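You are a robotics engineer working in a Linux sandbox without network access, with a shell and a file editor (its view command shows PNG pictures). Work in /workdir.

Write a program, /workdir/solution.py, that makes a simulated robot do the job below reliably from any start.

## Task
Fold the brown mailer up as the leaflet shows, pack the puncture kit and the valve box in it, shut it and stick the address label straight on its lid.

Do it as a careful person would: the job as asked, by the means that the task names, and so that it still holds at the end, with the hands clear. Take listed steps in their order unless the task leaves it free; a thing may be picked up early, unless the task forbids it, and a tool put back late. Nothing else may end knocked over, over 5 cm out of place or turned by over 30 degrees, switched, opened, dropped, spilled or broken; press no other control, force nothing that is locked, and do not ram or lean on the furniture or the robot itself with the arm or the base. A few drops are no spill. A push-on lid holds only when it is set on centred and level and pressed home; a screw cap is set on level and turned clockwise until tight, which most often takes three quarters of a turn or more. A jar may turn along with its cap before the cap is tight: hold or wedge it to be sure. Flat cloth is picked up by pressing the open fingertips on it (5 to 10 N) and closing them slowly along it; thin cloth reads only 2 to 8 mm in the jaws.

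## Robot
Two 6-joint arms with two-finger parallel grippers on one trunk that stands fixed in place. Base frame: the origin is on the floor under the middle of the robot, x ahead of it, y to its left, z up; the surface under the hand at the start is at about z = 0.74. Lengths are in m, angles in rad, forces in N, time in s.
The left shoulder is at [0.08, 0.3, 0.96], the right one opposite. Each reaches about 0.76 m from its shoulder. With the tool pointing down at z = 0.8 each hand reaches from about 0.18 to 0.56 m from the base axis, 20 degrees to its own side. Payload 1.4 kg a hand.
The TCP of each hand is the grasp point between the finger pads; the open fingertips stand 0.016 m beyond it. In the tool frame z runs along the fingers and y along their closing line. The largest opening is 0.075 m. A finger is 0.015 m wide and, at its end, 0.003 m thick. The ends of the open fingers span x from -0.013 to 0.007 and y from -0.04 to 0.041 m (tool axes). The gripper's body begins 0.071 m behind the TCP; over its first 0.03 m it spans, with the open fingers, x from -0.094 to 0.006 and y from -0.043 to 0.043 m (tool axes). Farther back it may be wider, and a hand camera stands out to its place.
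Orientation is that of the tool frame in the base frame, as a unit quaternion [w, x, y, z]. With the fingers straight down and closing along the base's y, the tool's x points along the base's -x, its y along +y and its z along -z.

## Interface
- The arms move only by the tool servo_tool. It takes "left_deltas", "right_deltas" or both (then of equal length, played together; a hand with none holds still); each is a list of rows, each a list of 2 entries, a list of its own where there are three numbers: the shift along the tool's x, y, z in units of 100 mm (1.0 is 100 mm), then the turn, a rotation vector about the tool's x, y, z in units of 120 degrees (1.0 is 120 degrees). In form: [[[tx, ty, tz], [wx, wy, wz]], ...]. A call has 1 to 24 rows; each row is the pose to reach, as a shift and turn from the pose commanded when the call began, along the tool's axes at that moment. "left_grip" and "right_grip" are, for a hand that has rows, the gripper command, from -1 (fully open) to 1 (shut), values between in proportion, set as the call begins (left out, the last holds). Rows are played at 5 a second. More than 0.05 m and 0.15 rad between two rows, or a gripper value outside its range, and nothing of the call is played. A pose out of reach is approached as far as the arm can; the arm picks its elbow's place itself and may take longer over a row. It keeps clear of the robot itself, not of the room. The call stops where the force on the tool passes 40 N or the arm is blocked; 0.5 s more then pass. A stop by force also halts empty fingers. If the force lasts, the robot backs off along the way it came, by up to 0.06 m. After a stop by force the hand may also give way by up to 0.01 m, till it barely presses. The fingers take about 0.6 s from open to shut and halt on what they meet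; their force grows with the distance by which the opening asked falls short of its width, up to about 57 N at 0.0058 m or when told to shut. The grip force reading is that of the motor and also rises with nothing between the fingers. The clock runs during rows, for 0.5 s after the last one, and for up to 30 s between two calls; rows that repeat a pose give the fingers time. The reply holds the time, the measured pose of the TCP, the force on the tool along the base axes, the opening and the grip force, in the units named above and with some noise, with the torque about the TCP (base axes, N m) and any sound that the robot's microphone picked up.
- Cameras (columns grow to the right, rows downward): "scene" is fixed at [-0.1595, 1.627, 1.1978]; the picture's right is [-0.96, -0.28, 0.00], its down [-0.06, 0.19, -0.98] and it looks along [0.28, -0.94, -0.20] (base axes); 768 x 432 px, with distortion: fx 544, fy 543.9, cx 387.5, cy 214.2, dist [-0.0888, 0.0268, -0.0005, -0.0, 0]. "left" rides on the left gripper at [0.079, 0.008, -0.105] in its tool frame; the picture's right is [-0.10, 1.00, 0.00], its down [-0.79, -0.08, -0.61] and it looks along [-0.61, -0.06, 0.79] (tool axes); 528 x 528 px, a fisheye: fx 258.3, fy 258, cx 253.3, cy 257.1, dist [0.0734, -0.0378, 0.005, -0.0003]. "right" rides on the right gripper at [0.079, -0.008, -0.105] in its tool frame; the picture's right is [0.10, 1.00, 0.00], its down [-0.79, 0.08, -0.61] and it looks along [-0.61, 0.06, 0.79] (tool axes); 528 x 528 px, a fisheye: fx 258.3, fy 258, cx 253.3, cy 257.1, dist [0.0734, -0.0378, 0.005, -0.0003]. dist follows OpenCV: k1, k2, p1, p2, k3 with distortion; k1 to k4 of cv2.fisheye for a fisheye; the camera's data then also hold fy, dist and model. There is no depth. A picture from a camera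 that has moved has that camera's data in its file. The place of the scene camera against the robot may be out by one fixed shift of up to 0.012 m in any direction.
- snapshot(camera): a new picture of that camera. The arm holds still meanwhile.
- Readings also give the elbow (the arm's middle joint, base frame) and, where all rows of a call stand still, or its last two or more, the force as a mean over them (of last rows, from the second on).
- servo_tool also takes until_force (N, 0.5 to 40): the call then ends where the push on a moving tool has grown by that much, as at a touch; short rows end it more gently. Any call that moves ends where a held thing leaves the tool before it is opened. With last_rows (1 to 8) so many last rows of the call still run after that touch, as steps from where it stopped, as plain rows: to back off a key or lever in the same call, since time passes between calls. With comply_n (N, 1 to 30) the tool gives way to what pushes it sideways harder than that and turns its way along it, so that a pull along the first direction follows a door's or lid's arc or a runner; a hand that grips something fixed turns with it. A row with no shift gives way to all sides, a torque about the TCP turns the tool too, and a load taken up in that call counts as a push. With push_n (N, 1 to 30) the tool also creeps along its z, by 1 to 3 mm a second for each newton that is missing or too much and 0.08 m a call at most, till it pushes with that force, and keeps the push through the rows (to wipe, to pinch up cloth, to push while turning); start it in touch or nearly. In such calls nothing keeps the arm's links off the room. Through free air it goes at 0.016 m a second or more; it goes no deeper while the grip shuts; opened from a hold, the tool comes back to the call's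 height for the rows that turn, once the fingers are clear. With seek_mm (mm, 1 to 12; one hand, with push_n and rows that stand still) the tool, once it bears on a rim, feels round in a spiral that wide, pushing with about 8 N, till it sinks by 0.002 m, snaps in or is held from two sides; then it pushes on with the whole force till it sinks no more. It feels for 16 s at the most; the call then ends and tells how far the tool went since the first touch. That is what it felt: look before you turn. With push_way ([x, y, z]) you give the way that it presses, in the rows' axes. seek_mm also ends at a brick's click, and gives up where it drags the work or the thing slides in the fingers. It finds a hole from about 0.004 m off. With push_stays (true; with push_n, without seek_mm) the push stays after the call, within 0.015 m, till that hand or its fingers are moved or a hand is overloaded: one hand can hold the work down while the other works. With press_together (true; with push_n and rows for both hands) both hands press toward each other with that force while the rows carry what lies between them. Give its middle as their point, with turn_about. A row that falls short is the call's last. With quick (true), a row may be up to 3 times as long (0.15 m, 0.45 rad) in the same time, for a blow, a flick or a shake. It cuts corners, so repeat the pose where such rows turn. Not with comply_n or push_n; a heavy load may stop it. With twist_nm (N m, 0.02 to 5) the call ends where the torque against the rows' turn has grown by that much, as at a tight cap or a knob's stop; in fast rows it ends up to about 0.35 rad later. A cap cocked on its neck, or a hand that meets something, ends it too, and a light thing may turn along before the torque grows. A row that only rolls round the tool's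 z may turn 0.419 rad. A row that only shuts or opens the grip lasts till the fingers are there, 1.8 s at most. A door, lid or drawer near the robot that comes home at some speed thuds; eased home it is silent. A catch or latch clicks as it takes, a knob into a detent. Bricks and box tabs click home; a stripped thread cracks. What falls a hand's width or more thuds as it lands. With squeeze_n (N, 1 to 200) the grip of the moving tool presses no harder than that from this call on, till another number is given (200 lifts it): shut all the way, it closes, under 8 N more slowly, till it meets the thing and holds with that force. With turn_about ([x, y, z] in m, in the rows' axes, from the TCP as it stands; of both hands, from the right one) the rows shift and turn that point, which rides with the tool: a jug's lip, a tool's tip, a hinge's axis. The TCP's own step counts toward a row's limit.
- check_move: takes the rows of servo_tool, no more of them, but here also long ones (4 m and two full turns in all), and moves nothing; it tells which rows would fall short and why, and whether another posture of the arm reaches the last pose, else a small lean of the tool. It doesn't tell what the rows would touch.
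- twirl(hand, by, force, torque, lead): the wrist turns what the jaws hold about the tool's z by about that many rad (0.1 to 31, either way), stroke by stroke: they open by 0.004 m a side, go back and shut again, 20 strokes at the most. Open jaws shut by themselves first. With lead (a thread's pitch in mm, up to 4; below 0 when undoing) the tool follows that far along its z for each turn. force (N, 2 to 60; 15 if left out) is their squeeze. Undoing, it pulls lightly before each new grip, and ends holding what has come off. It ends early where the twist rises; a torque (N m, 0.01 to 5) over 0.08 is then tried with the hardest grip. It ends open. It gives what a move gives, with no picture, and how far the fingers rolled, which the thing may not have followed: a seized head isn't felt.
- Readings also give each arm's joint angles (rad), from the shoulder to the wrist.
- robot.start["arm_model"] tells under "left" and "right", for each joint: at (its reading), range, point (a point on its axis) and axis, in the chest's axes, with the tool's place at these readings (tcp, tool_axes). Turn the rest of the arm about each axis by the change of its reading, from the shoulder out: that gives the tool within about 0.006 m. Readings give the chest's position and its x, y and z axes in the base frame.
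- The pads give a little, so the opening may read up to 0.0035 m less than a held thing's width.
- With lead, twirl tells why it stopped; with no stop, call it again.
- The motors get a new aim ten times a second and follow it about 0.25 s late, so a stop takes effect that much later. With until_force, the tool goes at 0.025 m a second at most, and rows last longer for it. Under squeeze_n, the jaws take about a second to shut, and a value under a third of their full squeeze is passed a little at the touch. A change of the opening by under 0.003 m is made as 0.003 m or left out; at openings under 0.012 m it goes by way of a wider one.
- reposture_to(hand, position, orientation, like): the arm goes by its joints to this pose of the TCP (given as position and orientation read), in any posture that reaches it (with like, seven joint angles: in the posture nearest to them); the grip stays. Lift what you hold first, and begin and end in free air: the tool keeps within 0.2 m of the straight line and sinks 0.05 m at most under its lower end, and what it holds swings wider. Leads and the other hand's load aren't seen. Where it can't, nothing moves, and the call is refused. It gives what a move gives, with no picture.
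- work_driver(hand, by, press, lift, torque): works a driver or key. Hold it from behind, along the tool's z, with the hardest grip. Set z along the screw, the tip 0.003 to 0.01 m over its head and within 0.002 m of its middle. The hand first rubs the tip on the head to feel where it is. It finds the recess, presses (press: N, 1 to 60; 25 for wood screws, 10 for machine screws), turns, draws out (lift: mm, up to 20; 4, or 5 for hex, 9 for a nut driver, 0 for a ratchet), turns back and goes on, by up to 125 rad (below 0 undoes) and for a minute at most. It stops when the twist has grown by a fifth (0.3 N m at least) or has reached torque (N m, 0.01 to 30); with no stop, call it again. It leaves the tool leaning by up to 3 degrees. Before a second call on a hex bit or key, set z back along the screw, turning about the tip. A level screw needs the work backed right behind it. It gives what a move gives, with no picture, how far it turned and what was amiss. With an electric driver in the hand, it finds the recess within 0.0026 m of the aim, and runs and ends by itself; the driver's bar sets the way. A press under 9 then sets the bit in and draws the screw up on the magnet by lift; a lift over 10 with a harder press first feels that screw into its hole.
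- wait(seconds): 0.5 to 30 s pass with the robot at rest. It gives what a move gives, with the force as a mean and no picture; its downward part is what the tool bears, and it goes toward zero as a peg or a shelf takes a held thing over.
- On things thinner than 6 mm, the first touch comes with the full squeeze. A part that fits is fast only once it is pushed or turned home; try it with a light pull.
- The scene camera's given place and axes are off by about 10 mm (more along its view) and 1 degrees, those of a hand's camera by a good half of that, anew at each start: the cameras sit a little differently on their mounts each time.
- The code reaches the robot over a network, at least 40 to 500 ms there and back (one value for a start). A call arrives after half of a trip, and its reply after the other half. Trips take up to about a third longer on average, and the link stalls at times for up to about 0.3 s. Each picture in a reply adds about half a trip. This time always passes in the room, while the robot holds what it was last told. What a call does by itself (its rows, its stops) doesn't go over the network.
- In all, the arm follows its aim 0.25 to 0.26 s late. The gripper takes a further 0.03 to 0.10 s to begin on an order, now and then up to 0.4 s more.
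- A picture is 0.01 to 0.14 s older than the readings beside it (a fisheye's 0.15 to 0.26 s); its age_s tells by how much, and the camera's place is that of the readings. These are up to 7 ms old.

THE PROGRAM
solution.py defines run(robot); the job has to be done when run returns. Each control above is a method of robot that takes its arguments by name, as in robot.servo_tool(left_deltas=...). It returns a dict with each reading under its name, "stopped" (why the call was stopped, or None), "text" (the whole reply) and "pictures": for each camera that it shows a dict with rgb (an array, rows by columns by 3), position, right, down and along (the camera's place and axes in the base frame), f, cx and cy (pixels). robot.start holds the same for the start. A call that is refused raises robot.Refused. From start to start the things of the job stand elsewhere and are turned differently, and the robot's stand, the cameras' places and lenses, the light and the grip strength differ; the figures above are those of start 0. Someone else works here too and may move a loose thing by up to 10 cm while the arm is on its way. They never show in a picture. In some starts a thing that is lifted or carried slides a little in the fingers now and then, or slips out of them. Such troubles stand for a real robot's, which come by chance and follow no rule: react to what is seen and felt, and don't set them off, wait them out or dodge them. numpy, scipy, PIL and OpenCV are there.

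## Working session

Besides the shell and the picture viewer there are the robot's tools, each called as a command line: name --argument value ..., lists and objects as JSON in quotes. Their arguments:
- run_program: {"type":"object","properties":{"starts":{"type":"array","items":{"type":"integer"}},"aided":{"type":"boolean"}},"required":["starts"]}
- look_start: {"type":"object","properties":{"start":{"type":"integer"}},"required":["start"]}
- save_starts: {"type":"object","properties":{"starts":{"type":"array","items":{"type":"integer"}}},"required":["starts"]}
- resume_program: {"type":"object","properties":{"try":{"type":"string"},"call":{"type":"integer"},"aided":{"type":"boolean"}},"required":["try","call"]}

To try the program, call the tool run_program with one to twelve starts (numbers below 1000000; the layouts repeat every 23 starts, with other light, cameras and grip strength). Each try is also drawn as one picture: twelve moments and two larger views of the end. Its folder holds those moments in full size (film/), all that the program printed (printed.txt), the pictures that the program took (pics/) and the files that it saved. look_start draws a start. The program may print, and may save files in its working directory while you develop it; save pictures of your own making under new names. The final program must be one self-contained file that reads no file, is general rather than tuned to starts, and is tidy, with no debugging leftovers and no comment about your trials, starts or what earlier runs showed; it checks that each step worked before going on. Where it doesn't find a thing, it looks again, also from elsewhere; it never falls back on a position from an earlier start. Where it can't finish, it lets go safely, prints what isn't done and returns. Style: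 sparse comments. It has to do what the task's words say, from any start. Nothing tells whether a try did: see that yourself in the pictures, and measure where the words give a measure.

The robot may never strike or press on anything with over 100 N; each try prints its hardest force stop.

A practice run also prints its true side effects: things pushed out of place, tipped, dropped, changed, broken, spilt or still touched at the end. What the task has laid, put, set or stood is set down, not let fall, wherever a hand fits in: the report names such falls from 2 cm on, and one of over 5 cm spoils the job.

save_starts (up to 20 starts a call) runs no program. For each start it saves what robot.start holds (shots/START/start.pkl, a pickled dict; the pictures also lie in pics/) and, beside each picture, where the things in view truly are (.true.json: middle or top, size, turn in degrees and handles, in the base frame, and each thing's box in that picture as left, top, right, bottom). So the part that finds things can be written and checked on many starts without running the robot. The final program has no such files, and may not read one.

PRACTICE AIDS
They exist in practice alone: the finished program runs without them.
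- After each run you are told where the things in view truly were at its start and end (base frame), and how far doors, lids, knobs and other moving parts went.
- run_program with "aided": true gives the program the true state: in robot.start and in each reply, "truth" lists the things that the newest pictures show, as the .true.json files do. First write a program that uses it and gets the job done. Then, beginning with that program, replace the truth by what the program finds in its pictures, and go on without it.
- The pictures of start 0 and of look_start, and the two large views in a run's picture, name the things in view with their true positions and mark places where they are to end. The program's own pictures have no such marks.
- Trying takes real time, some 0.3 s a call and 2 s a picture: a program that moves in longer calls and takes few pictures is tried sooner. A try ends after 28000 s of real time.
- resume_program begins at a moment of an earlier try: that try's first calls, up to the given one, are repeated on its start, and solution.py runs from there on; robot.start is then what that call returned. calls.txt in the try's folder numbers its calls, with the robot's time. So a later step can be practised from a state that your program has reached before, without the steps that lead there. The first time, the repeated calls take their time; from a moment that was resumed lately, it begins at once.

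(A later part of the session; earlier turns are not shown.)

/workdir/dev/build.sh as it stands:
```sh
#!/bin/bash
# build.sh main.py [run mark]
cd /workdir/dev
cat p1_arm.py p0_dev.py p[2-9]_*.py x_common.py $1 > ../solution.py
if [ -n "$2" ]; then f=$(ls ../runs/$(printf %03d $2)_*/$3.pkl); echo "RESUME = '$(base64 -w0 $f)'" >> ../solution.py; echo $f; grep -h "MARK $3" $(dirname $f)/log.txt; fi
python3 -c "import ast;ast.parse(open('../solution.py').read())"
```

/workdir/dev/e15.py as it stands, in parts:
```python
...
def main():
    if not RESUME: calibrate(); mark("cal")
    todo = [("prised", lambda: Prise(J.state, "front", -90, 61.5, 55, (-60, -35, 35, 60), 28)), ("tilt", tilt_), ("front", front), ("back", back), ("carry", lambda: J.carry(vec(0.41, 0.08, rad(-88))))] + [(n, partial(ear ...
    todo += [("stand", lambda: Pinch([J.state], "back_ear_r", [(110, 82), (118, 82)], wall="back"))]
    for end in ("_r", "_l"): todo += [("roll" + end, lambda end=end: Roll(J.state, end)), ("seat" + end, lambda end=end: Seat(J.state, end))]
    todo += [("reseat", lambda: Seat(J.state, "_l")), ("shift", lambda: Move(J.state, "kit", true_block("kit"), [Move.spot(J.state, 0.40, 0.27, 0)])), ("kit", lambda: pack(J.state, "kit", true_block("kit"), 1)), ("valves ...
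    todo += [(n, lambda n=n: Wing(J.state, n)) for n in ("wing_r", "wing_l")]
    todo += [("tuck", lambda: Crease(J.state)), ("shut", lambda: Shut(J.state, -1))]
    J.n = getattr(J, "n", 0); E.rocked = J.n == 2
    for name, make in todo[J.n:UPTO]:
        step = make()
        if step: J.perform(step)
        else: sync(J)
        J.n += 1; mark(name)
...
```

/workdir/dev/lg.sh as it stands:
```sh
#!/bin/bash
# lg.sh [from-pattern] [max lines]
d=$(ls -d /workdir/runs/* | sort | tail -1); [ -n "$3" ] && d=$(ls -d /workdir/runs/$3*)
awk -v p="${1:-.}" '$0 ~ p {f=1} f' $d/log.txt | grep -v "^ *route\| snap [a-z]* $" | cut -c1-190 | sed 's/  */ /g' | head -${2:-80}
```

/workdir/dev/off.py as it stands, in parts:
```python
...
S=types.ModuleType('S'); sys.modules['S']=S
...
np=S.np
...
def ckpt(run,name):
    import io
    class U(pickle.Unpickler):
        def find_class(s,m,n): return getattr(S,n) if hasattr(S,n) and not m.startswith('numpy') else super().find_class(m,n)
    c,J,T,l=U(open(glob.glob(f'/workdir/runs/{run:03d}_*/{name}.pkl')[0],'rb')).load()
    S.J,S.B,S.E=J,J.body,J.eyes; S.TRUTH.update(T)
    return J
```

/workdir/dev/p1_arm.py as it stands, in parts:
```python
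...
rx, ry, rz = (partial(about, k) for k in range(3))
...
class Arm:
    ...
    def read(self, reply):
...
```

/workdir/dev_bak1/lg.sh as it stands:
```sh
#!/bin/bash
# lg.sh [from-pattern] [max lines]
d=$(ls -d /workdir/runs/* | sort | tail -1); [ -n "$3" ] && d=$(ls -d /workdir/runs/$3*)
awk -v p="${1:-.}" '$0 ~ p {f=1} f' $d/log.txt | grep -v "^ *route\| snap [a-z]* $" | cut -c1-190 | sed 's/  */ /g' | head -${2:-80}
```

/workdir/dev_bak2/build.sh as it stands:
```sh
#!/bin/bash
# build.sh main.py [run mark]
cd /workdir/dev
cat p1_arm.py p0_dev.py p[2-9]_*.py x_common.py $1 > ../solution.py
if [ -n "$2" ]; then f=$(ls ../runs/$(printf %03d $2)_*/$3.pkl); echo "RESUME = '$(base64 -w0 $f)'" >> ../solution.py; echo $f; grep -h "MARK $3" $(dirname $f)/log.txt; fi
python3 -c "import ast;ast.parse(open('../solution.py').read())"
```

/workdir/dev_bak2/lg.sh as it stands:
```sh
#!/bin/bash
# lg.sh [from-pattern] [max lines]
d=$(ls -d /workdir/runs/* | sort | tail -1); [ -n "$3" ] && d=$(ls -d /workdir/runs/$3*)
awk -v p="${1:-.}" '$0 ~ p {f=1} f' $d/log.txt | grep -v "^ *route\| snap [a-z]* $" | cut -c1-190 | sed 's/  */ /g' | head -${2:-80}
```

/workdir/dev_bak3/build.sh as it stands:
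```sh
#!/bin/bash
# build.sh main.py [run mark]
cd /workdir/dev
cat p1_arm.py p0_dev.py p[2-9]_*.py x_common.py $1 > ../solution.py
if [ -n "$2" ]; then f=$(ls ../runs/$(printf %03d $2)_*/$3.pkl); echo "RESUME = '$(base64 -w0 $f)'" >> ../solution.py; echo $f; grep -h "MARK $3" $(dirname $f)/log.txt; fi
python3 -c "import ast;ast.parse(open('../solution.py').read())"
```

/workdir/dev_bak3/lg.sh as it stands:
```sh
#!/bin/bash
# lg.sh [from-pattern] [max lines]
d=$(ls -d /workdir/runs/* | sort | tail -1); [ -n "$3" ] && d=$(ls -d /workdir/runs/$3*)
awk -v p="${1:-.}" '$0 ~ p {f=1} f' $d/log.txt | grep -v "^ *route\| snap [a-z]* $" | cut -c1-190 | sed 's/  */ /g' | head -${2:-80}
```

```bash
cd /workdir/dev; sed -n 270,511p p5_steps.py; cat off.py; cat /workdir/tmp/t1.py
```

```text
        job.bear(arm, keys[1:] + keys[-1:])
        job.dwell(self.dwell)
        job.follow(arm, [slack(key) for key, angle in zip(keys, self.angles) if angle > spring_back(self.angles[-1]) - 20][::-1], 0.08)
        job.leave(arm, -0.04 * arm.aim[1][:, 2])


class Tilt(Fold):
    """With the back wall held down, the base is swung up: that opens the way to get behind the wall."""

    def bent(self, state, angle):
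        return np.r_[bent(state, back=angle), rad(angle)]


class Ear(Fold):
    """An ear is pushed low down and with the very fingertip, or its wall would bend instead."""

    def __init__(self, state, name):
        self.wall = NAMES[PARENT[INDEX[name]]]
        x, y = 123 * (1 if name.endswith("_r") else -1), 75 * (1 if self.wall == "back" else -1)
        super().__init__(state, name, [name], [[(0, x, y, 1), (80, x, 1.05 * y, 1.3), (150, x, y, 1.5)]], list(product((-45, -20, 0, 20, 45), (-30, 0, 25))), 12, dwell=3)

    def bent(self, state, angle):
        return bent(state, **{self.name: angle, self.wall: deg(state[2 + INDEX[self.wall]]) - 6 * np.sin(rad(min(angle, 90)))})

    def leading(self, state, lead):
        return np.maximum(0.012 + 2 * lead, 0.009 + 0.2 * lead) + 0.04 * np.sin(state[2 + INDEX[self.name]]) ** 4


class Wing(Fold):
    """A lid wing is pushed round while the other hand pinches the tuck flap."""

    def __init__(self, state, name, angle=158):
        s = 1 if name.endswith("_r") else -1
        super().__init__(state, name, [name], [[(0, s * 106, y, 2.5), (angle, s * 108, y, 3)] for y in (190, 205)], [(s * 25, 250), (s * 45, 250)], 6, dwell=8)

    def holder(self, seats, press):
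        return Pinch(self.states[:1], "tuck", seats, press, squeeze=30)


class Roll(Step):
    """The side is swung up by its end; with the jaws astride it, the inner wall is turned down and pinched home."""
    # Outer, top and inner crease angles; the hand's lean; the jaws' gap; the force.
    RISE = ((5, 6, 5, 42, 0, 1), (14, 16, 10, 42, 0, 2), (30, 23, 11, 42, 10, 2), (50, 21, 9, 42, 30, 2), (70, 18, 7, 42, 50, 2),
            (90, 18, 7, 42, 66, 3), (92, 36, 13, 38, 68, 4))
    OVER = ((91, 61, 13, 24, 66, 4), (90, 80, 23, 14, 58, 4), (90, 91, 42, 7, 47, 4), (90, 92, 58, 2, 35, 4), (90, 92, 70, 0, 26, 3))

    def __init__(self, state, end):
        self.name, parts = "inner" + end, [name + end for name in ("outer", "top", "inner")]
        ways = sides(0 if end == "_r" else 180, (-15, -5, 5), range(-30, 41, 10))
        marks = ((0, 0, 0, 0, 0, 0),) + (self.RISE + self.OVER)[1::2]
        keys = stacked([stacked(self.under(way)[1:2] + [self.at(way, *mark) for mark in marks[1:]]) for way in ways])
        room = 8 * MM + 2 * from_card(hand_balls(*keys[:3]), [state], parts + ["front_ear" + end, "back_ear" + end], skip=6).min(-1)
        states = [bent(state, front=90, **dict(zip(parts, mark))) for mark in marks]
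        self.offer(ways, keys, states, np.minimum(room, ENOUGH) - 1e-4 * np.abs([way.pitch for way in ways]))
        self.hold = handle([state] + states, 12)

    def under(self, way):
        return [way.key(214, 12, 38), way.key(210, 1, 38), way.key(188, 1, 38, 0, (-2, -1))]

    def at(self, way, outer, top, inner, lean, gap, force):
        """The inner finger behind the side's end: the edge bears on the finger till the fingertip bears on the card."""
        slopes = np.cumsum((outer, top, inner))
        edge = vec(83.2, CARD / 2) + polar(slopes) @ (55.1, 6.8, 53.5) + CARD / 2 * polar(slopes[-1] - 90)
        slope = max(slopes[-1], 99 - lean)
        point = edge - np.interp(slope, (140, 230), (13, 10)) * polar(slope) + np.interp(slope, (100, 230), (2.5, 0)) * polar(slope - 90)
        return way.key(*point, lean, gap, force * polar(slope + 90), -1)

    def do(self, job, arm, way, seat):
        holder = job.room.other(arm)
        job.approach(arm, self.under(way)[0])
        job.follow(arm, self.under(way)[1:2], 0.02)
        job.follow(holder, [self.hold.at(seat, job.state, lift=24)], 0.04, 1)
        job.follow(arm, self.under(way)[2:], 0.02)
        job.follow(holder, [self.hold.at(seat, job.state, press=press) for press in (0, 12)], 0.03, 1)
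        for mark in self.RISE + self.OVER:
            job.follow(arm, [self.at(way, *mark)], 0.05)
        job.follow(arm, [way.key(75, 11, 0, 28, finger=0)], 0.02)
        for force, u in ((18, 77), (30, 79)):
            job.squeeze(arm, force)
            job.follow(arm, [way.key(u, 14, 0, 10, finger=0)], 0.02, 1, rest=3)
        job.follow(arm, [way.key(79, 14, 0, 10, (0, -press), 0) for press in (20, 20, 0)], 0.02, 1)
        job.unclasp(arm, 28)
        job.leave(arm, 60 * MM * UP)


class Seat(Step):
    """The fingertips, set across a rolled wall's top, press its tabs home."""

    def __init__(self, state, end):
        self.name, self.x = "top" + end, 79 if end == "_r" else -79
        ways = [tool(heading, pitch, lean) for heading, pitch, lean in product((0, 180), (-8, 0, 8), range(-40, 41, 10))]
        keys = stacked([stacked([self.at(R, 72), self.at(R, 58, 22)]) for R in ways])
        self.offer(ways, keys, [state] * 2, np.minimum(2 * from_card(hand_balls(*keys[:3]), [state], skip=3).min(1), ENOUGH)
                   - 0.01 * (1 + keys.R[:, 0, 2, 2]))

    def at(self, R, z, force=0):
        return Key(vec(self.x, -8, z) * MM, R, 0.0, wrench(-force * UP))

    def do(self, job, arm, way, seat):
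        job.approach(arm, self.at(way, 70))
        job.follow(arm, [self.at(way, 58, force) for force in (0, 20)], 0.02, rest=3)
        job.leave(arm)


class Move(Step):
    """A small box is taken by its long sides and set down at one of the spots (centre, axes, cost), given in the mailer's frame."""

    def __init__(self, state, name, block, spots, pitches=(-15, 0, 15, 30)):
        self.name, self.block = name, block
        self.lying = self.spot(state, *block.centre[:2], block.yaw)
        ways = list(product(spots, (0, 180), pitches, (0, -12)))
        keys = stacked([stacked([self.at_start(way, 50), self.at_start(way), self.at_end(way, 70), self.at_end(way, wider=8)]) for way in ways])
        room = 6 * MM + 2 * from_card(hand_balls(*keys[:3]), [state], skip=3).min(1)
        self.offer(ways, keys, [state] * 4, np.minimum(room, 0.03) - [way[0][2] - 1e-4 * way[3] for way in ways], len(ways))

    @staticmethod
    def spot(state, x, y, yaw, cost=0):
        return rz(-state[2]) @ vec(x - state[0], y - state[1], 8 * MM), rz(yaw - state[2]), cost

    def key(self, way, centre, R, gap, push=0):
        pitch, along = way[2:]
        return Key(centre + R @ vec(along, 0, 6 * np.sin(rad(abs(pitch))) - 6) * MM, R @ tool(0, pitch), gap, wrench(-push * UP))

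    def at_start(self, way, lift=0):
        return self.key(way, self.lying[0] + lift * MM * UP, self.lying[1] @ rz(rad(way[1])), WIDE)

    def at_end(self, way, lift=0, wider=0, push=0):
        centre, R, _ = way[0]
        return self.key(way, centre + lift * MM * (UP - R[:, 0] / 5), R, 2 * self.block.half[1] + wider * MM, push)

    def best(self, room, pose):
        del room.blocks[self.name]
        plan = super().best(room, pose)
        room.blocks[self.name] = self.block
        return plan

    def do(self, job, arm, way, seat):
        job.approach(arm, self.at_start(way, 50))
        job.eyes.view(arm)
        job.follow(arm, [self.at_start(way)], 0.05)
        job.body.settle(arm)
        job.squeeze(arm, 9)
        job.eyes.view(arm)
        del job.room.blocks[self.name]
        job.follow(arm, [self.at_start(way, 90)], 0.06, 1)
        job.room.go(arm, *placed(self.at_end(way, 85), job.state))
        job.body.settle(arm)
        job.look(arm)
        job.follow(arm, [self.at_end(way, 65)], 0.04, 1)
        job.body.settle(arm)
        job.follow(arm, [self.at_end(way, 10), self.at_end(way, push=2)], 0.04, 1)
        job.eyes.view(arm)
        job.unclasp(arm, arm.gap / MM + 9)
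        job.follow(arm, [self.at_end(way, 80, 9)], 0.05)
        job.eyes.view(arm)


def pack(state, name, block, side):
    """Into one half of the mailer, the hand leaning off the side wall and the lid."""
    return Move(state, name, block, [(vec(32 * side, 4, 15) * MM, rz(np.pi / 2) @ rx(rad(-10 * side)), 0)], (20, 25, 30, 35))


class Crease(Pinch):
    """The tuck flap is pinched and swung forward, bearing down on the lid to keep the mailer in place."""

    def __init__(self, state, angle=92):
        self.name, self.wall, self.squeeze = "tuck", None, 30
        self.marks = [(deg(state[2 + INDEX["lid"]]) * (1 - t) - 8 * t, deg(state[2 + INDEX["tuck"]]) * (1 - t) + angle * t) for t in np.linspace(0, 1, 6)]
        ways = list(product([(x, 256) for x in (-20, 0, 20)], (1, -1), range(-40, 41, 10)))
        states = [state] + [bent(state, lid=lid, tuck=tuck) for lid, tuck in self.marks[1::2]]
        keys = stacked([stacked([self.at(way, state, 40, 36)] + [self.at(way, s, press=4) for s in states[1:]]) for way in ways])
        centres = hand_balls(*keys[:3])
        room = np.min([from_card(centres[:, k], [s], ["tuck"], skip=3) for k, s in enumerate(states)], 0)
        self.offer(ways, keys, states, 2 * room - 1e-4 * np.abs([way[2] for way in ways]))

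    def do(self, job, arm, way, seat):
        self.grip(job, arm, way)
        states = [bent(job.state, lid=lid, tuck=tuck) for lid, tuck in self.marks]
        for state in states:
            job.follow(arm, [self.at(way, state, press=4)], 0.05, 1)
        job.dwell(3)
        job.eyes.expect(6, lid=0, tuck=spring_back(self.marks[-1][1]) + 6)
        job.follow(arm, [self.at(way, state, press=4) for state in (states[-2], job.state)], 0.05, 1)
        self.release(job, arm, way)


class Prop(Hold):
    """A fingertip stands behind the back wall."""

    def __init__(self, states, x):
        ways = [Key(vec(x, 63 + np.abs(R[1, :2]) @ (6, 3), z) * MM, R, 0.0, SLACK) for z in (25, 40) for R in TILTS]
        keys = pick(stacked(ways), (slice(None), None))
        self.offer(ways, keys, states, 8 * MM + 2 * from_card(hand_balls(*keys[:3]), states, skip=3)[:, 0], len(ways))

    def take(self, job, arm, seat):
        job.approach(arm, seat._replace(tip=seat.tip + vec(0, 10 * MM, 0)))
        job.follow(arm, [seat._replace(push=wrench((0, -0.5, 0)))], 0.015)
        job.eyes.moved()

    def release(self, job, arm, seat):
        job.follow(arm, [seat._replace(tip=seat.tip + vec(0, 12 * MM, 0))], 0.04)


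class Shut(Step):
    """With the jaws astride the lid's end, one fingertip turns the tuck flap in; then the other presses the lid home."""
    # Lid and tuck flap angles; the hand's lean; the force, outward and up.
    MARKS = ((12, 72, 0, 0.5, -1.5), (24, 85, 0, -1, -2.7), (32, 100, 0, -2, -3.3), (40, 114, 0, -2.8, -3), (50, 118, 7, -3.2, -3),
             (60, 117, 16, -3.5, -3), (68, 115, 23, -3.5, -3), (75, 112, 25, -3, -3))
    name, GAP = "lid", 48

    def __init__(self, state, side):
        ways, self.start = sides(-90, (40 * side,), range(-30, 41, 10)), deg(state[2 + np.array([INDEX["lid"], INDEX["tuck"]])])
        marks = [(*self.start, 0), self.MARKS[3], self.MARKS[-1]]
        states = [bent(state, lid=mark[0], tuck=mark[1]) for mark in marks]
        keys = stacked([stacked([self.at(way, *mark) for mark in marks]) for way in ways])
        self.offer(ways, keys, states, ENOUGH - 1e-4 * np.abs([way.pitch for way in ways]))
        self.hold = Prop(states, 55 * side)

    def at(self, way, lid, tuck, lean, *push, off=0):
        slope = 90 - lid - tuck
        point = vec(-61.5, 56.5) + 119.7 * polar(90 - lid) + 34 * polar(slope) + (CARD / 2 + off) * polar(slope + 90)
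        return way.key(*point, lean, self.GAP, push or (0, 0))

    def on_lid(self, way, lid, lean, gap, force, along=72):
        return way.key(*vec(-61.5, 56.5) + along * polar(90 - lid) + CARD / 2 * polar(180 - lid), lean, gap, (0, -force), -1)

    def do(self, job, arm, way, seat):
        job.approach(arm, self.at(way, *self.start, 0, off=14))
        job.follow(arm, [self.at(way, *self.start, 0)], 0.02)
        for mark in self.MARKS:
            job.follow(arm, [self.at(way, *mark)], 0.04)
            peek()
        job.follow(arm, [self.on_lid(way, 76, 0, self.GAP, 4)], 0.03)
        job.unclasp(arm, 72)
        job.follow(arm, [self.on_lid(way, 80, 0, 72, 4)], 0.03)
        peek()
        job.follow(arm, [self.on_lid(way, 91, 0, 72, 8)], 0.03)
        peek()
        job.dwell(10)
        job.leave(arm, 60 * MM * UP)
        job.eyes.expect(lid=90, tuck=90)
        job.eyes.view(arm)
# offline helpers: load solution as module with a fake robot
import pickle,sys,os,json,glob,time,types
os.chdir('/workdir/tmp')
S=types.ModuleType('S'); sys.modules['S']=S
exec(compile(open('/workdir/solution.py').read(),'solution.py','exec'),S.__dict__)
np=S.np
S.log=print
def truth(n):
    T={}
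    for f in glob.glob(f'/workdir/shots/{n}/**/*.true.json',recursive=True):
        d=json.load(open(f))
        for t in (d if isinstance(d,list) else d['things']): T[t['name']]=t
    return T
def job(n,true=True):
    r=types.SimpleNamespace(start=pickle.load(open(f'/workdir/shots/{n}/start.pkl','rb')))
    J=S.Job(r); T=truth(n)
    if true:
        t=T['address label']; T['label feeder']=dict(centre=np.array(t['centre'])+S.rz(np.radians(t['yaw']))@[0,0.026,0],yaw=t['yaw'])
        t=T['brown mailer']; J.eyes.moved(0.003,1,(t['centre'][0],t['centre'][1],np.radians(t['yaw'])))
        for name,key,size in (("feeder","label feeder",(0.125,0.125,0.08)),("kit","puncture kit",(0.095,0.05,0.016)),("valves","valve box",(0.085,0.045,0.016))):
            if key in T: J.room.blocks[name]=S.Block(*T[key]['centre'][:2],np.radians(T[key]['yaw']),size)
    return J,T
def why(J,arm,keys,st):
    q=S.inverse(arm.side,*S.placed(keys,st)); c=S.balls(arm.side,q,keys.gap)
    out={'lee':round(float(S.leeway(q).min()),2)}
    for n,d in [('shelf',S.SHELF.distance(c)-0.012),('table',np.where(np.arange(c.shape[-2])>=S.FINGERS,c[...,2]-S.TABLE,1))]+[(n,b.distance(c)) for n,b in J.room.blocks.items()]:
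        d=d-S.RADII; i=np.unravel_index(d.argmin(),d.shape); 
        if d.min()<0.03: out[n]=(round(d.min()*1e3),tuple(map(int,i)))
    return out
def ckpt(run,name):
    import io
    class U(pickle.Unpickler):
        def find_class(s,m,n): return getattr(S,n) if hasattr(S,n) and not m.startswith('numpy') else super().find_class(m,n)
    c,J,T,l=U(open(glob.glob(f'/workdir/runs/{run:03d}_*/{name}.pkl')[0],'rb')).load()
    S.J,S.B,S.E=J,J.body,J.eyes; S.TRUTH.update(T)
    return J
exec(open('/workdir/dev/off.py').read())
J=ckpt(55,'tuck')
for s in (-1,1):
    st=S.Shut(J.state,s); p=st.best(J.room,J.state); print(len(st.hold.ways),st.hold.merit.max(),p.score,p.arm.name,S.describe(st,p))
```

```bash
cd /workdir; ls runs/055_start13 runs/055_start13/film | head -80; ls start0 start0/pics; ls tmp | head -60; cd dev; ./lg.sh "MARK tuck" 60 55 | sed -E 's/ (kit|box)=\([^)]*\)//g'
```

```text
runs/055_start13:
calls.txt
film
film.png
log.txt
ov_478_l.jpg
ov_497_l.jpg
pics
printed.txt
rec.pkl
shut.pkl
solution.py
tuck.pkl

runs/055_start13/film:
00_836s.png
01_882s.png
02_978s.png
03_1009s.png
04_1021s.png
05_1023s.png
06_1026s.png
07_1028s.png
08_1031s.png
09_1037s.png
10_1053s.png
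11_1053s.png
start0:
pics

start0/pics:
000_left.json
000_left.png
000_right.json
000_right.png
000_scene.json
000_scene.png
a.png
b.png
blank.png
cams.pkl
col.pkl
log.txt
m0.png
m12.png
m16.png
m4.png
m8.png
scenes.png
t1.py
t2.py
t3.py
t4.py
t5.py
t6.py
t7.py
t8.pyls: cannot access '/workdir/runs/55*': No such file or directory
awk: fatal: cannot open file `/log.txt' for reading: No such file or directory
```

```bash
cd /workdir/dev; cat lg.sh ev.sh show.py; cat ../runs/055_start13/log.txt | sed -E 's/ (kit|box)=\([^)]*\)//g' | tail -62; ls /workdir /workdir/*.png
```

```text
#!/bin/bash
# lg.sh [from-pattern] [max lines]
d=$(ls -d /workdir/runs/* | sort | tail -1); [ -n "$3" ] && d=$(ls -d /workdir/runs/$3*)
awk -v p="${1:-.}" '$0 ~ p {f=1} f' $d/log.txt | grep -v "^ *route\| snap [a-z]* $" | cut -c1-190 | sed 's/  */ /g' | head -${2:-80}
#!/bin/bash
# ev.sh [from] [to] [run]: only the events of the log
d=$(ls -d /workdir/runs/* | sort | tail -1); [ -n "$3" ] && d=$(ls -d /workdir/runs/$3*)
awk -v p="${1:-.}" -v q="${2:-ZZZZ}" '$0 ~ p {f=1} f {print} f && $0 ~ q {exit}' $d/log.txt | grep "PLAN\|SYNC\|!!\|MARK\|=" | sed -E 's/^([0-9]+ [lr]) .* g [0-9.]+\/[0-9]+ (w\[[^]]*\])?/\1/; s/  */ /g' | cut -c1-150
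import sys,glob,cv2,numpy as np,os
def last(): return sorted(glob.glob('/workdir/runs/*'),key=lambda d:int(os.path.basename(d).split('_')[0]))[-1]
if __name__=='__main__':
    # show.py [run] [first] [last] [cols] [size]
    a=sys.argv[1:]+[None]*5
    d=last() if a[0] in (None,'-') else glob.glob(f'/workdir/runs/{int(a[0]):03d}_*')[0]
    fs=[f for f in sorted(glob.glob(d+'/pics/*.png')) if not os.path.basename(f).startswith('000')]
    fs=fs[int(a[1] or 0):int(a[2]) if a[2] not in (None,'-') else None]; cols=int(a[3] or 4); S=int(a[4] or 440)
    ims=[]
    for f in fs:
        im=cv2.imread(f)
        if 'scene' in f:
            im=im[:,120:552]
        else: im=im[::-1,::-1]
        im=cv2.resize(im,(S,S),interpolation=cv2.INTER_AREA); cv2.putText(im,os.path.basename(f)[:-4],(3,16),0,0.55,(0,255,255),1); ims.append(im)
    while len(ims)%cols: ims.append(ims[0]*0)
    cv2.imwrite('/workdir/tmp/a.png',np.vstack([np.hstack(ims[i:i+cols]) for i in range(0,len(ims),cols)]))
    print(d,len(fs))
PLAN tuck 25.8 left ((0, 256), -1, 20) seat 
   route [0, 4, 1] cost 0.57 tight [ 18.9 119.3]
473 r [249.   14.7 237.1] e [-151.4  176.9    7.1] F [0. 1. 0.] g 40.3/0 w[22.8 18.3 43.8] 
474 r [ 398.9 -161.2  231.4] e [-1.6  1.   1.4] F [1. 2. 1.] g 40.3/0  
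   route [0, 1] cost 0.39 tight [119.3  18.6]
475 l [ -0.9  67.5 237.9] e [-0.9  4.3  1.9] F [-2. -3. -2.] g 35.9/0  
476 l [ -0.1  60.5 234.2] e [-0.1 -2.7 -1.7] F [1. 4. 2.] g 35.9/0  
477 l [  1.1  60.8 234.8] e [ 1.1 -2.3 -1.2] F [1. 3. 0.] g 35.9/0  
478 snap left 
  fit 157 off [-7.   1.2] 0.9 {}
479 l [  0.6  61.  239. ] e [ 0.6 -2.2  3. ] F [-3. -4. -1.] g 35.9/0  
480 l [ -0.7  62.1 234.8] e [-0.7 -1.1 -1.2] F [-1. -1. -0.] g 35.9/0  
481 l [ -0.1  63.7 192.9] e [-0.1 -0.3 -3.1] F [-1.  1.  1.] g 35.9/0  
482 l [ -0.1  63.6 193.6] e [-0.1 -0.4 -2.3] F [ 2.  3. -1.] g 35.9/0  
483 l [ -0.9  64.1 195.6] e [-0.9  0.  -0.4] F [3. 4. 1.] g 2.2/30  mailer=(396, 74, 742, -85, 0)
484 l [  0.3  64.  196.3] e [ 0.3 -0.   0.4] F [-1. -3. -0.] g 2.2/30  
485 l [  0.1  55.7 196. ] e [ 0.1 -6.1  1.1] F [1. 1. 8.] g 2.2/30  mailer=(396, 74, 742, -84, 0) tuck=13 lid=3
486 l [  0.3  57.7 194.7] e [ 0.3 -2.4  2.5] F [0. 1. 6.] g 2.2/30  mailer=(396, 74, 745, -85, 3) tuck=33
487 l [  0.3  59.  191.3] e [ 0.3 -0.2  3.1] F [1. 0. 5.] g 2.2/29  mailer=(396, 74, 747, -85, 5) tuck=53
488 l [  0.1  59.2 186. ] e [ 0.1 -0.5  2.9] F [-2. -1.  6.] g 2.2/29  mailer=(396, 75, 749, -85, 7) tuck=71
489 l [  0.4  58.7 179.5] e [ 0.4 -2.8  2.4] F [-1. -1.  6.] g 2.2/29  mailer=(395, 75, 749, -86, 7) tuck=89 lid=2
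491 l [  0.8  47.9 189.7] e [ 0.8 -0.8  1.6] F [ 0. -1.  2.] g 2.2/30  mailer=(394, 74, 742, -85, 0) tuck=56 lid=-1
492 l [ -1.6  48.3 188. ] e [-1.6 -0.3 -0. ] F [ 1. -0.  0.] g 2.2/30  lid=-2
493 l [ -1.6  48.3 188.2] e [-1.6 -0.4  0.1] F [-1. -0. -1.] g 40.3/0  mailer=(394, 74, 741, -85, 0) tuck=50 lid=-1
494 l [  0.9  11.7 214.7] e [ 0.9 -1.  -0.5] F [0. 1. 0.] g 40.3/0  
495 snap scene 
  SYNC {'front': 89, 'back': 89, 'tuck': 50, 'front_ear_r': 89, 'back_ear_r': 89, 'outer_r': 89, 'top_r': 93, 'inner_r': 88, 'wing_r': 97, 'front_ear_l': 88, 'back_ear_l': 89, 'outer_l': 90, 'top_l': 84, 'inner_l': 96, 'wing_l': 103}
MARK tuck 495
PLAN lid 21.8 left [1, 0, 20] seat 
   route [0, 8, 1] cost 0.38 tight [23.7  9. ]
496 l [  6.5  67.6 212.6] e [ 0.9 -1.9  0.6] F [-2. -4. -2.] g 48.5/0  
497 snap left 
  fit 217 off [-7.4  1.9] 0.9 {}
498 l [  6.8  67.8 211.8] e [ 1.2 -1.8 -0.3] F [-1. -3. -2.] g 48.5/0  
499 l [  5.4  61.  201.5] e [-0.2  0.5  0.1] F [2. 3. 1.] g 48.5/0  tuck=52 lid=2
500 l [  6.4  27.2 180.9] e [0.7 0.3 0.2] F [1. 2. 2.] g 48.5/0  tuck=70 lid=12 back=91
501 snap scene 
502 l [  6.7  -8.1 153.2] e [ 1.  -0.9  0. ] F [2. 2. 2.] g 48.5/0  tuck=74 lid=30
503 snap scene 
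504 l [  6.4 -24.8 127.1] e [ 0.7 -3.2  0.3] F [1. 1. 2.] g 48.5/0  tuck=80 lid=43
505 snap scene 
506 l [  6.7 -22.7 114. ] e [ 1.1 -4.3 -1.2] F [ 1. -1.  2.] g 48.1/1  mailer=(404, 75, 741, -85, 0) tuck=74 lid=52
507 snap scene 
508 l [  5.1 -20.9 104.3] e [-0.5 -6.4 -3.3] F [1. 1. 2.] g 48.1/2 w[-1.6 -0.1 -0.3] mailer=(412, 77, 741, -85, 0) tuck=66 lid=60
509 snap scene 
510 l [  5.5 -27.9  89.9] e [-0.1 -5.7 -3.7] F [2. 1. 2.] g 48.1/1  tuck=65 lid=68
511 snap scene 
512 l [  2.6 -34.6  73.7] e [-3.1 -6.1 -4.9] F [ 1.  2. -0.] g 48.1/0  mailer=(413, 78, 741, -85, 0) tuck=61 lid=77
513 snap scene 
514 l [  3.  -33.8  64.8] e [-2.7 -3.2 -0.8] F [ 0. -1.  5.] g 48.1/0  mailer=(415, 78, 741, -85, 0) tuck=60 lid=81
515 snap scene 
516 l [  5.1 -33.1  73.6] e [-0.5 -1.1 -3.9] F [-1. -2.  2.] g 48.1/0  mailer=(417, 77, 741, -85, 0) tuck=50
517 l [  4.2 -38.5  73.7] e [-1.5 -6.5 -3.7] F [-1. -1.  2.] g 71.8/0 w[-1.4  0.4 -0.5] 
518 l [  5.5 -38.8  72.2] e [-0.2  6.3 -0.4] F [1. 3. 3.] g 72.2/0 w[ 1.4 -0.3  0.4] lid=82
519 snap scene 
520 l [  7.1 -38.5  69.7] e [ 1.5  8.  10.9] F [-1. -1. 16.] g 71.8/0 w[ 2.3 -0.3  0.5] wing_l=104
521 snap scene 
523 l [  4.5 -45.8 118. ] e [-1.2  0.7 -0.8] F [-1.  0. -1.] g 72.2/0  mailer=(416, 77, 741, -85, 0) lid=57 wing_l=103
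524 snap left 
525 snap scene 
  SYNC {'front': 89, 'back': 91, 'lid': 57, 'tuck': 50, 'front_ear_r': 89, 'back_ear_r': 89, 'outer_r': 89, 'top_r': 93, 'inner_r': 88, 'wing_r': 97, 'front_ear_l': 88, 'back_ear_l': 89, 'outer_l': 90, 'top_l': 84, 'inner_l': 96, 'wing_l': 103}
MARK shut 525
/workdir:
dev
dev_bak1
dev_bak2
dev_bak3
pics
runs
shots
solution.py
start0
tmpls: cannot access '/workdir/*.png': No such file or directory
```

View /workdir/runs/055_start13/film.png

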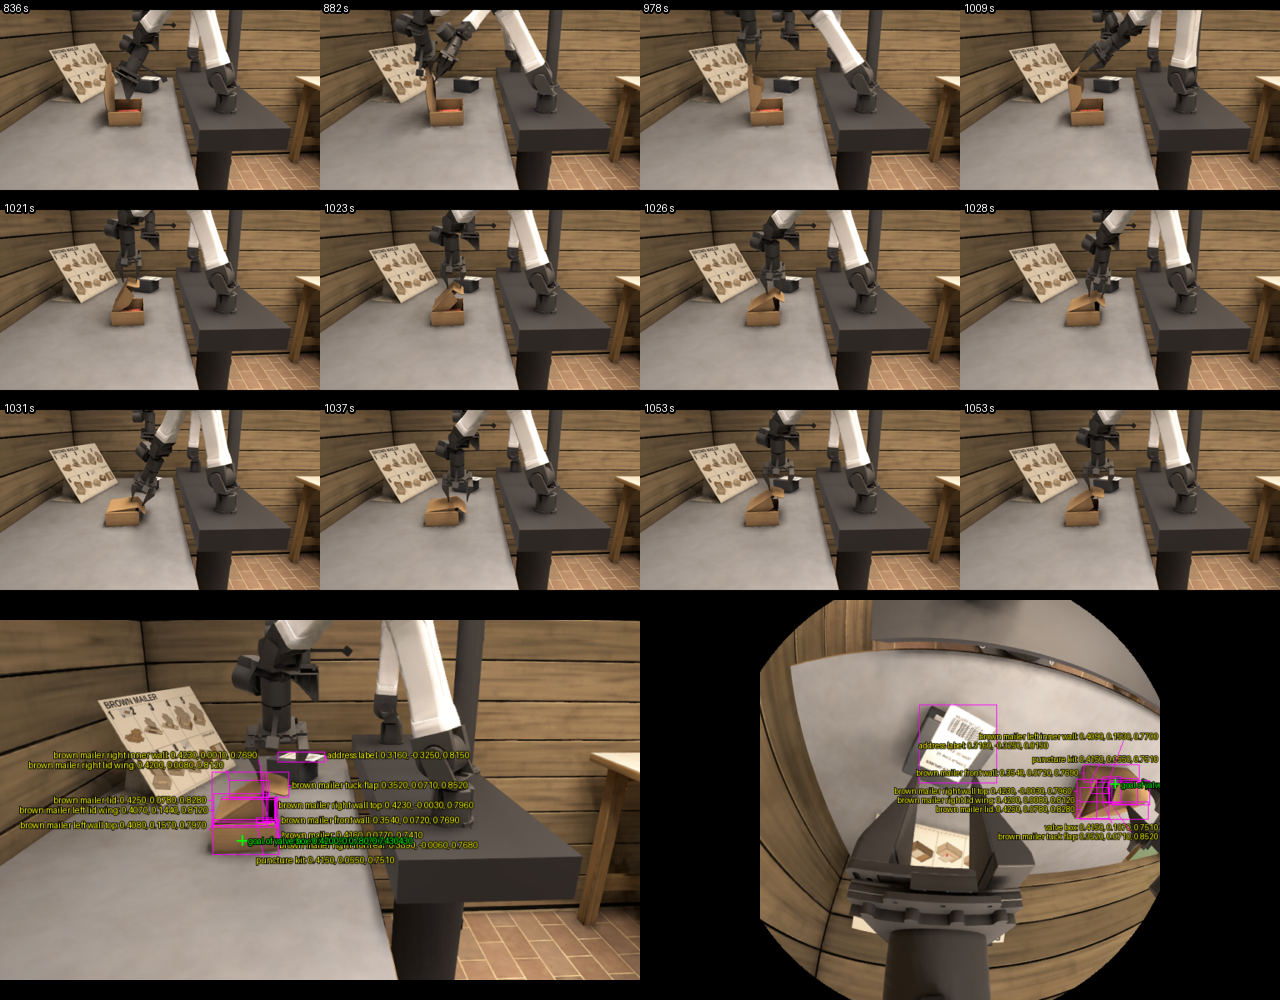

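```bash
cd /workdir/dev; sed -i 's/Shut(J.state, -1)/Shut(J.state, 1)/' e15.py; ./build.sh e15.py 55 tuck; python3 /workdir/tmp/t1.py
```

```text
../runs/055_start13/tuck.pkl
MARK tuck 495
131 0.03858841392804589 0.0021865741515161817 right [-1, -40, 40] seat [-55.  69.  25.] (60, 0, -30)
131 0.03858841392804589 0.012462170976690603 right [-1, 40, 40] seat [55. 68. 40.] (0, 40, -30)
```

resume_program --try "runs/055_start13" --call 495 --aided true

```text
start 13: the program ran to its end; ended at 1076 s after 39 calls; force stops 0; side effects: none; picture: runs/056_start13/film.png
truly, at the start (base frame, m): brown mailer middle [0.39, -0.017, 0.741], turned -42.0 degrees; puncture kit middle [0.247, 0.293, 0.748], turned 168.0 degrees; brown mailer inside top [0.393, -0.014, 0.743], turned -42.0 degrees; valve box middle [0.396, 0.38, 0.748], turned 95.0 degrees; address label middle [0.316, -0.325, 0.815], turned -114.0 degrees; brown mailer front wall middle [0.331, -0.083, 0.741], turned to 0.0 degrees (shut 90.0, open 0.0); brown mailer right front ear middle [0.412, -0.154, 0.741], turned to -0.0 degrees (shut 90.0, open 0.0); brown mailer left front ear middle [0.252, -0.012, 0.741], turned to -0.0 degrees (shut 90.0, open 0.0); brown mailer left back ear middle [0.368, 0.12, 0.741], turned to 0.0 degrees (shut 90.0, open 0.0); brown mailer left lid wing middle [0.44, 0.177, 0.741], turned to 0.0 degrees (shut 90.0, open 0.0); brown mailer left inner wall middle [0.261, 0.097, 0.741], turned to 0.0 degrees (shut 90.0, open 0.0); brown mailer right outer wall middle [0.473, -0.091, 0.741], turned to 0.0 degrees (shut 90.0, open 0.0); brown mailer left wall top middle [0.284, 0.077, 0.741], turned to 0.0 degrees (shut 90.0, open 0.0); brown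 mailer left outer wall middle [0.307, 0.057, 0.741], turned to 0.0 degrees (shut 90.0, open 0.0); brown mailer right wall top middle [0.496, -0.111, 0.741], turned to 0.0 degrees (shut 90.0, open 0.0); label feeder middle [0.34, -0.335, 0.777], turned -114.0 degrees
truly, at the end (base frame, m): brown mailer middle [0.396, 0.072, 0.741], turned -87.0 degrees; puncture kit middle [0.396, 0.05, 0.751], turned -175.0 degrees; address label middle [0.316, -0.325, 0.815], turned -114.0 degrees; brown mailer back wall middle [0.457, 0.075, 0.769], turned to 90.7 degrees (shut 90.0, open 0.0); brown mailer right lid wing middle [0.397, 0.002, 0.783], turned to 96.9 degrees (shut 90.0, open 0.0); brown mailer right wall top middle [0.4, -0.009, 0.796], turned to 92.7 degrees (shut 90.0, open 0.0); brown mailer lid middle [0.398, 0.072, 0.803], turned to 83.1 degrees (shut 90.0, open 0.0); brown mailer right outer wall middle [0.401, -0.012, 0.769], turned to 89.5 degrees (shut 90.0, open 0.0); brown mailer left lid wing middle [0.39, 0.139, 0.784], turned to 102.8 degrees (shut 90.0, open 0.0); brown mailer tuck flap middle [0.338, 0.069, 0.785], turned to 95.5 degrees (shut 90.0, open 0.0); brown mailer left wall top middle [0.392, 0.152, 0.797], turned to 84.3 degrees (shut 90.0, open 0.0); brown mailer front wall middle [0.335, 0.068, 0.769], turned to 89.5 degrees (shut 90.0, open 0.0); brown mailer left outer wall middle [0.392, 0.155, 0.769], turned to 89.5 degrees (shut 90.0, open 0.0); label feeder middle [0.34, -0.335, 0.777], turned -114.0 degrees; mailer leaflet middle [0.696, -0.331, 0.873], turned -106.0 degrees
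truly, parts that move: brown mailer front wall turns from 90 (shut) to 0 (open) degrees: 0 at the start, 0 to 89.5 on the way, 89.5 at the end; brown mailer right front ear turns from 90 (shut) to 0 (open) degrees: -0 at the start, -0 to 89.5 on the way, 89.5 at the end; brown mailer left front ear turns from 90 (shut) to 0 (open) degrees: -0 at the start, -0 to -0 on the way, -0 at the end; brown mailer left back ear turns from 90 (shut) to 0 (open) degrees: 0 at the start, 0 to 0 on the way, 0 at the end; brown mailer left lid wing turns from 90 (shut) to 0 (open) degrees: 0 at the start, 0 to 108.2 on the way, 102.8 at the end; brown mailer left inner wall turns from 90 (shut) to 0 (open) degrees: 0 at the start, 0 to 94.9 on the way, 94.9 at the end; brown mailer right outer wall turns from 90 (shut) to 0 (open) degrees: 0 at the start, 0 to 89.5 on the way, 89.5 at the end; brown mailer left wall top turns from 90 (shut) to 0 (open) degrees: 0 at the start, 0 to 84.3 on the way, 84.3 at the end
mark shut 534
```

```bash
cd /workdir/dev; ./lg.sh . 60 056 | sed -E 's/ (kit|box)=\([^)]*\)//g'
```

```text
PLAN lid 12.5 right [-1, 40, 40] seat [55. 68. 40.] (0, 40, -30)
496 l [ 52.7 65.3 308.8] e [ -2.3 -12.2 268.8] F [-1. -1. -1.] g 0.0/41 w[58.9 18.5 -7.9] 
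497 l [56.8 74.7 38.6] e [ 1.8 -2.9 -1.4] F [ 2. 5. -1.] g 0.0/41 
498 l [55.5 78.8 40.4] e [0.5 1.3 0.4] F [-0. -1. -1.] g 0.0/40 
 fit 2 off [-8.8 1.8] 1.3 {}
500 l [55.8 78.9 40.4] e [0.8 1.4 0.4] F [-1. -1. 0.] g 0.0/41 
501 l [53.8 67.9 38.4] e [-1.2 0.4 -1.6] F [ 1. 5. -0.] g 0.0/41 mailer=(391, 74, 741, -86, 0)
502 r [ 36.2 72.2 216.7] e [0.8 2.6 2.9] F [ 2. -3. -1.] g 48.5/0 
503 r [ 35.1 69.2 212.7] e [-0.3 -0.4 -1.1] F [0. 2. 2.] g 48.5/0 
504 snap right
 fit 129 off [-8.7 3.5] 0.9 {}
505 r [ 33.9 68.6 212.2] e [-1.5 -1. -1.6] F [-1. 4. 1.] g 48.5/0 mailer=(390, 74, 741, -87, 0)
506 r [ 33.9 60.9 204.6] e [-1.5 0.4 1.4] F [-2. 3. 1.] g 48.5/0 lid=1
507 r [ 31.8 27.5 184.8] e [-3.6 0.5 2.3] F [-2. 4. 2.] g 48.5/0 back=91 tuck=65 lid=14
509 r [ 32.3 6.2 164.9] e [-3.1 2. 4.8] F [-1. 3. 3.] g 48.5/0 tuck=79 lid=24
510 snap scene lid=25
511 r [ 32. -3.4 143.3] e [-3.4 0.8 3.1] F [-0. 0. 3.] g 48.5/1 tuck=103
513 r [ 32.4 -2.5 128.4] e [-3. 5.2 6.3] F [ 1. -1. 4.] g 48.5/0 w[1.1 1.3 0.2] tuck=116 lid=28
515 r [ 32. -12. 116.5] e [-3.4 3.4 9.2] F [ 0. -1. 5.] g 48.1/3 w[0.6 1.4 0.4] mailer=(391, 75, 741, -86, 0) lid=39
517 r [ 30.4 -19.2 102.5] e [-5. 4.2 9.7] F [ 1. -0. 5.] g 48.1/4 w[1.2 1.6 0.4] mailer=(393, 76, 741, -87, 0) lid=49
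519 r [ 30. -23.5 91. ] e [-5.4 5.1 10.8] F [-2. -0. 3.] g 48.1/3 w[1.7 1.7 0.8] mailer=(394, 76, 741, -87, 0) lid=57
521 r [ 25.4 -24.8 80.8] e [-10. 6.5 13.6] F [ 0. -1. 1.] g 47.7/2 w[2.3 2.4 1.3] mailer=(397, 79, 741, -88, 0) tuck=115 lid=66
 !! stopped in row 4 (right hand): the held thing left the tool; the commanded pose is now the measured one ['stopped in row 4 (right hand): the held thing left the tool; the commanded pos
 slip ignored
523 r [ 34.6 -33.6 74. ] e [-0.8 -1.6 -5.2] F [-1. -1. 2.] g 47.7/0 mailer=(394, 71, 741, -88, 0) lid=81 tuck=97
524 r [ 34.6 -39.1 74.3] e [-0.8 -7.1 -4.9] F [ 1. -3. 3.] g 71.4/0 mailer=(397, 72, 741, -87, 0)
525 r [ 33.9 -40.6 73.9] e [-1.5 4.6 -0.5] F [-1. 2. 3.] g 71.8/0 w[ 1.3 0.6 -0.3]
527 r [ 32.4 -39.6 72.5] e [-3. 6.9 11.9] F [ 4. -3. 14.] g 71.4/0 w[ 1.8 1.3 -0.6] tuck=96 lid=82
530 r [ 37.4 -46.9 118. ] e [ 2. -0.4 -2.6] F [ 0. -1. -2.] g 71.8/0 lid=83
 SYNC {'front': 89, 'back': 89, 'lid': 83, 'tuck': 96, 'front_ear_r': 89, 'back_ear_r': 89, 'outer_r': 89, 'top_r': 93, 'inner_r': 88, 'wing_r': 97, 'front_ear_l': 88, 'back_ear_l': 89, 'ou
533 r [ 403.9 -147.7 232.8] e [0.1 1.3 2.8] F [-1. 1. 0.] g 71.8/0 
534 l [54.3 79.2 43.5] e [-0.7 -0.3 3.5] F [-1. -5. 0.] g 0.0/40 mailer=(396, 72, 741, -87, 0)
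MARK shut 534
```

View /workdir/runs/056_start13/film.png

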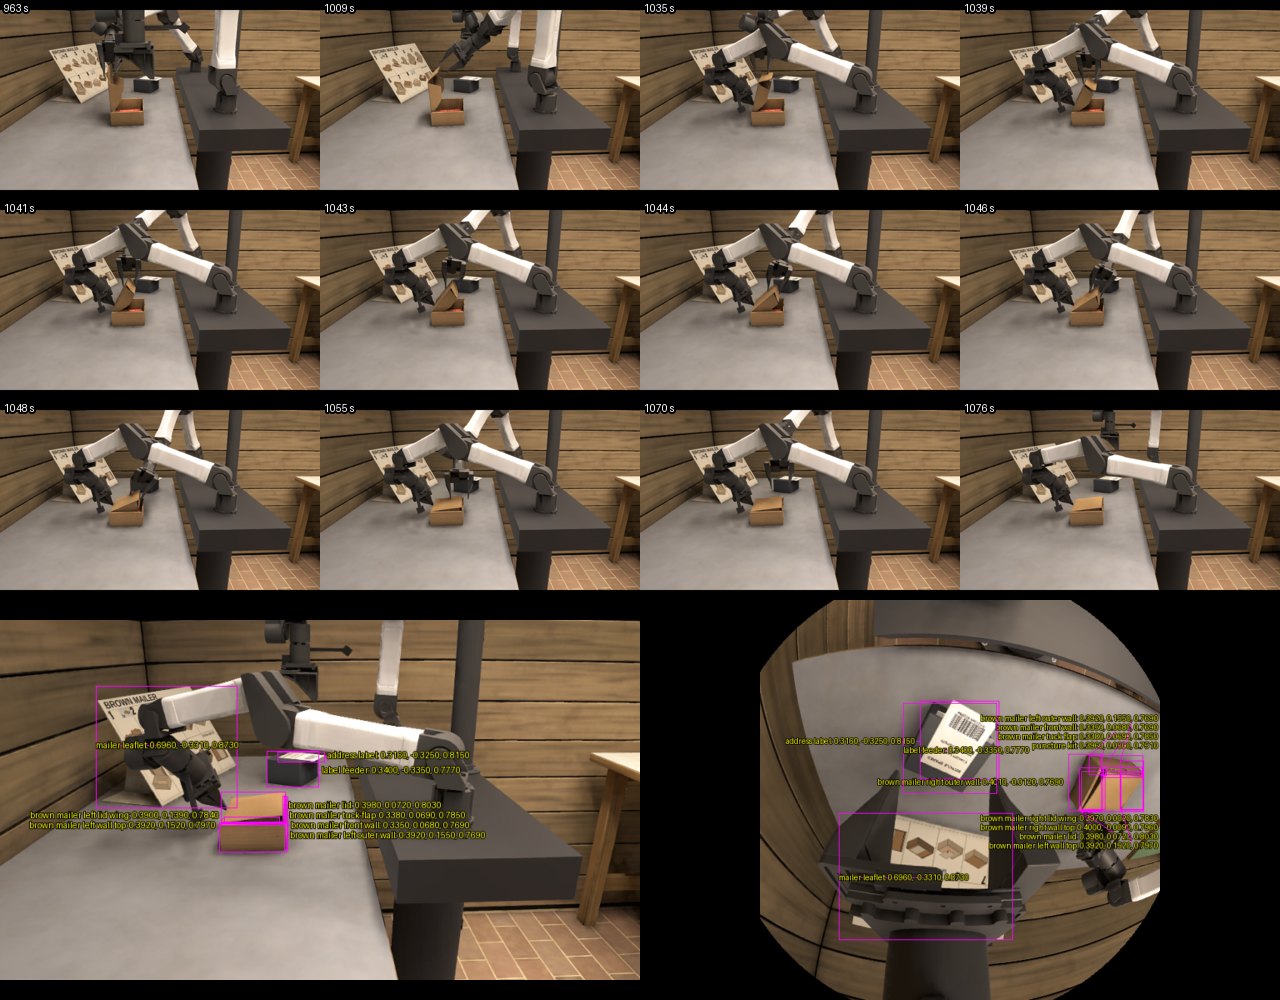

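```bash
cd /workdir/dev; cat > /workdir/tmp/t1.py <<'E'
exec(open('/workdir/dev/off.py').read())
for run,name in ((53,'valves'),(54,'wing_l'),(55,'tuck'),(55,'shut'),(56,'shut')):
    J=ckpt(run,name); T=S.TRUTH; m=T['brown mailer']; R=S.rz(np.radians(m['yaw']))
    print(run,name,m['centre'],m['yaw'])
    for k in ('puncture kit','valve box','wing_l','wing_r','lid','tuck','inner_l','inner_r'):
        t=T[k]; print('  ',k,R.T@(np.array(t['centre'])-[*m['centre'][:2],0.74])*1e3,t.get('yaw',0)-m['yaw'],t.get('tilt'),t.get('now'),t.get('size'))
print(T['valve box'])
E
python3 /workdir/tmp/t1.py; ls ../runs/055_start13/pics | tail -20; python3 show.py 55 -3 - 3 500; ls ../runs/056_start13/pics | tail -15
```

```text
53 valves [0.402, 0.077, 0.741] -87.0
   puncture kit [21.9 -3.1 11. ] -88.0 0 None [0.095, 0.05, 0.016]
   valve box [-39.   1.  11.] 90.0 0 None [0.085, 0.045, 0.016]
   wing_l [-91.9  61.9 118. ] 87.0 None 1.0 None
   wing_r [ 91.3  61.3 118. ] 87.0 None -0.0 None
   lid [  0.2  62.1 116. ] 87.0 None 0.3 None
   tuck [  0.2  62.1 200. ] 87.0 None -0.0 None
   inner_l [-76.1  -0.   30. ] 87.0 None 94.9 None
   inner_r [76.1 -1.  29. ] 87.0 None 86.5 None
54 wing_l [0.396, 0.074, 0.741] -85.0
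   puncture kit [21.9 -1.9 11. ] -88.0 0 None [0.095, 0.05, 0.016]
   valve box [-39.    1.4  11. ] 90.0 0 None [0.085, 0.045, 0.016]
   wing_l [-67.6  42.1 118. ] 85.0 None 102.9 None
   wing_r [ 69.9  42.1 118. ] 85.0 None 97.0 None
   lid [  0.4  62.2 116. ] 85.0 None -0.2 None
   tuck [  0.4  62.2 200. ] 85.0 None 1.3 None
   inner_l [-76.3  -0.3  30. ] 85.0 None 94.9 None
   inner_r [76.3  0.3 29. ] 85.0 None 86.5 None
55 tuck [0.394, 0.074, 0.741] -85.0
   puncture kit [20.9 -1.8 11. ] -88.0 0 None [0.095, 0.05, 0.016]
   valve box [-39.9   2.5  11. ] 90.0 0 None [0.085, 0.045, 0.016]
   wing_l [-67.4  44.  119. ] 85.0 None 102.9 None
   wing_r [ 69.1  44.1 119. ] 85.0 None 96.9 None
   lid [ -0.4  64.3 116. ] 85.0 None -1.4 None
   tuck [  0.1  47.2 192. ] 85.0 None 49.8 None
   inner_l [-76.2   0.6  30. ] 85.0 None 94.9 None
   inner_r [76.3  0.3 29. ] 85.0 None 86.5 None
55 shut [0.416, 0.077, 0.741] -85.0
   puncture kit [21.8 -2.9 11. ] -87.0 0 None [0.095, 0.05, 0.016]
   valve box [-30.    1.6  11. ] 90.0 0 None [0.085, 0.045, 0.016]
   wing_l [-67.5  -3.1  72. ] 85.0 None 102.8 None
   wing_r [69.1 -2.  72. ] 85.0 None 96.9 None
   lid [-0.2  9.1 88. ] 85.0 None 57.1 None
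   tuck [  0.4 -64.3 112. ] 85.0 None 49.7 None
   inner_l [-76.3  -0.3  30. ] 85.0 None 94.9 None
   inner_r [76.3  0.3 29. ] 85.0 None 86.5 None
56 shut [0.396, 0.072, 0.741] -87.0
   puncture kit [22.  -1.2 11. ] -88.0 0 None [0.095, 0.05, 0.016]
   valve box [-33.8   3.8  11. ] 90.0 0 None [0.085, 0.045, 0.016]
   wing_l [-67.2  -2.5  44. ] 87.0 None 102.8 None
   wing_r [70.  -2.7 43. ] 87.0 None 96.9 None
   lid [ 0.1  2.  63. ] 87.0 None 83.1 None
   tuck [ -0.  -58.1  45. ] 87.0 None 95.5 None
   inner_l [-76.1   1.   30. ] 87.0 None 94.9 None
   inner_r [77.1 -0.  29. ] 87.0 None 86.5 None
{'name': 'valve box', 'centre': [0.398, 0.106, 0.751], 'size': [0.085, 0.045, 0.016], 'yaw': 3.0, 'tilt': 0, 'foot_top_z': [0.743, 0.759]}
568_scene.json
568_scene.png
570_scene.json
570_scene.png
572_scene.json
572_scene.png
574_scene.json
574_scene.png
576_scene.json
576_scene.png
578_scene.json
578_scene.png
582_scene.json
582_scene.png
584_scene.json
584_scene.png
587_left.json
587_left.png
588_scene.json
588_scene.png
/workdir/runs/055_start13 3
580_scene.png
582_scene.json
582_scene.png
584_scene.json
584_scene.png
586_scene.json
586_scene.png
590_scene.json
590_scene.png
592_scene.json
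592_scene.png
595_right.json
595_right.png
596_scene.json
596_scene.png
```

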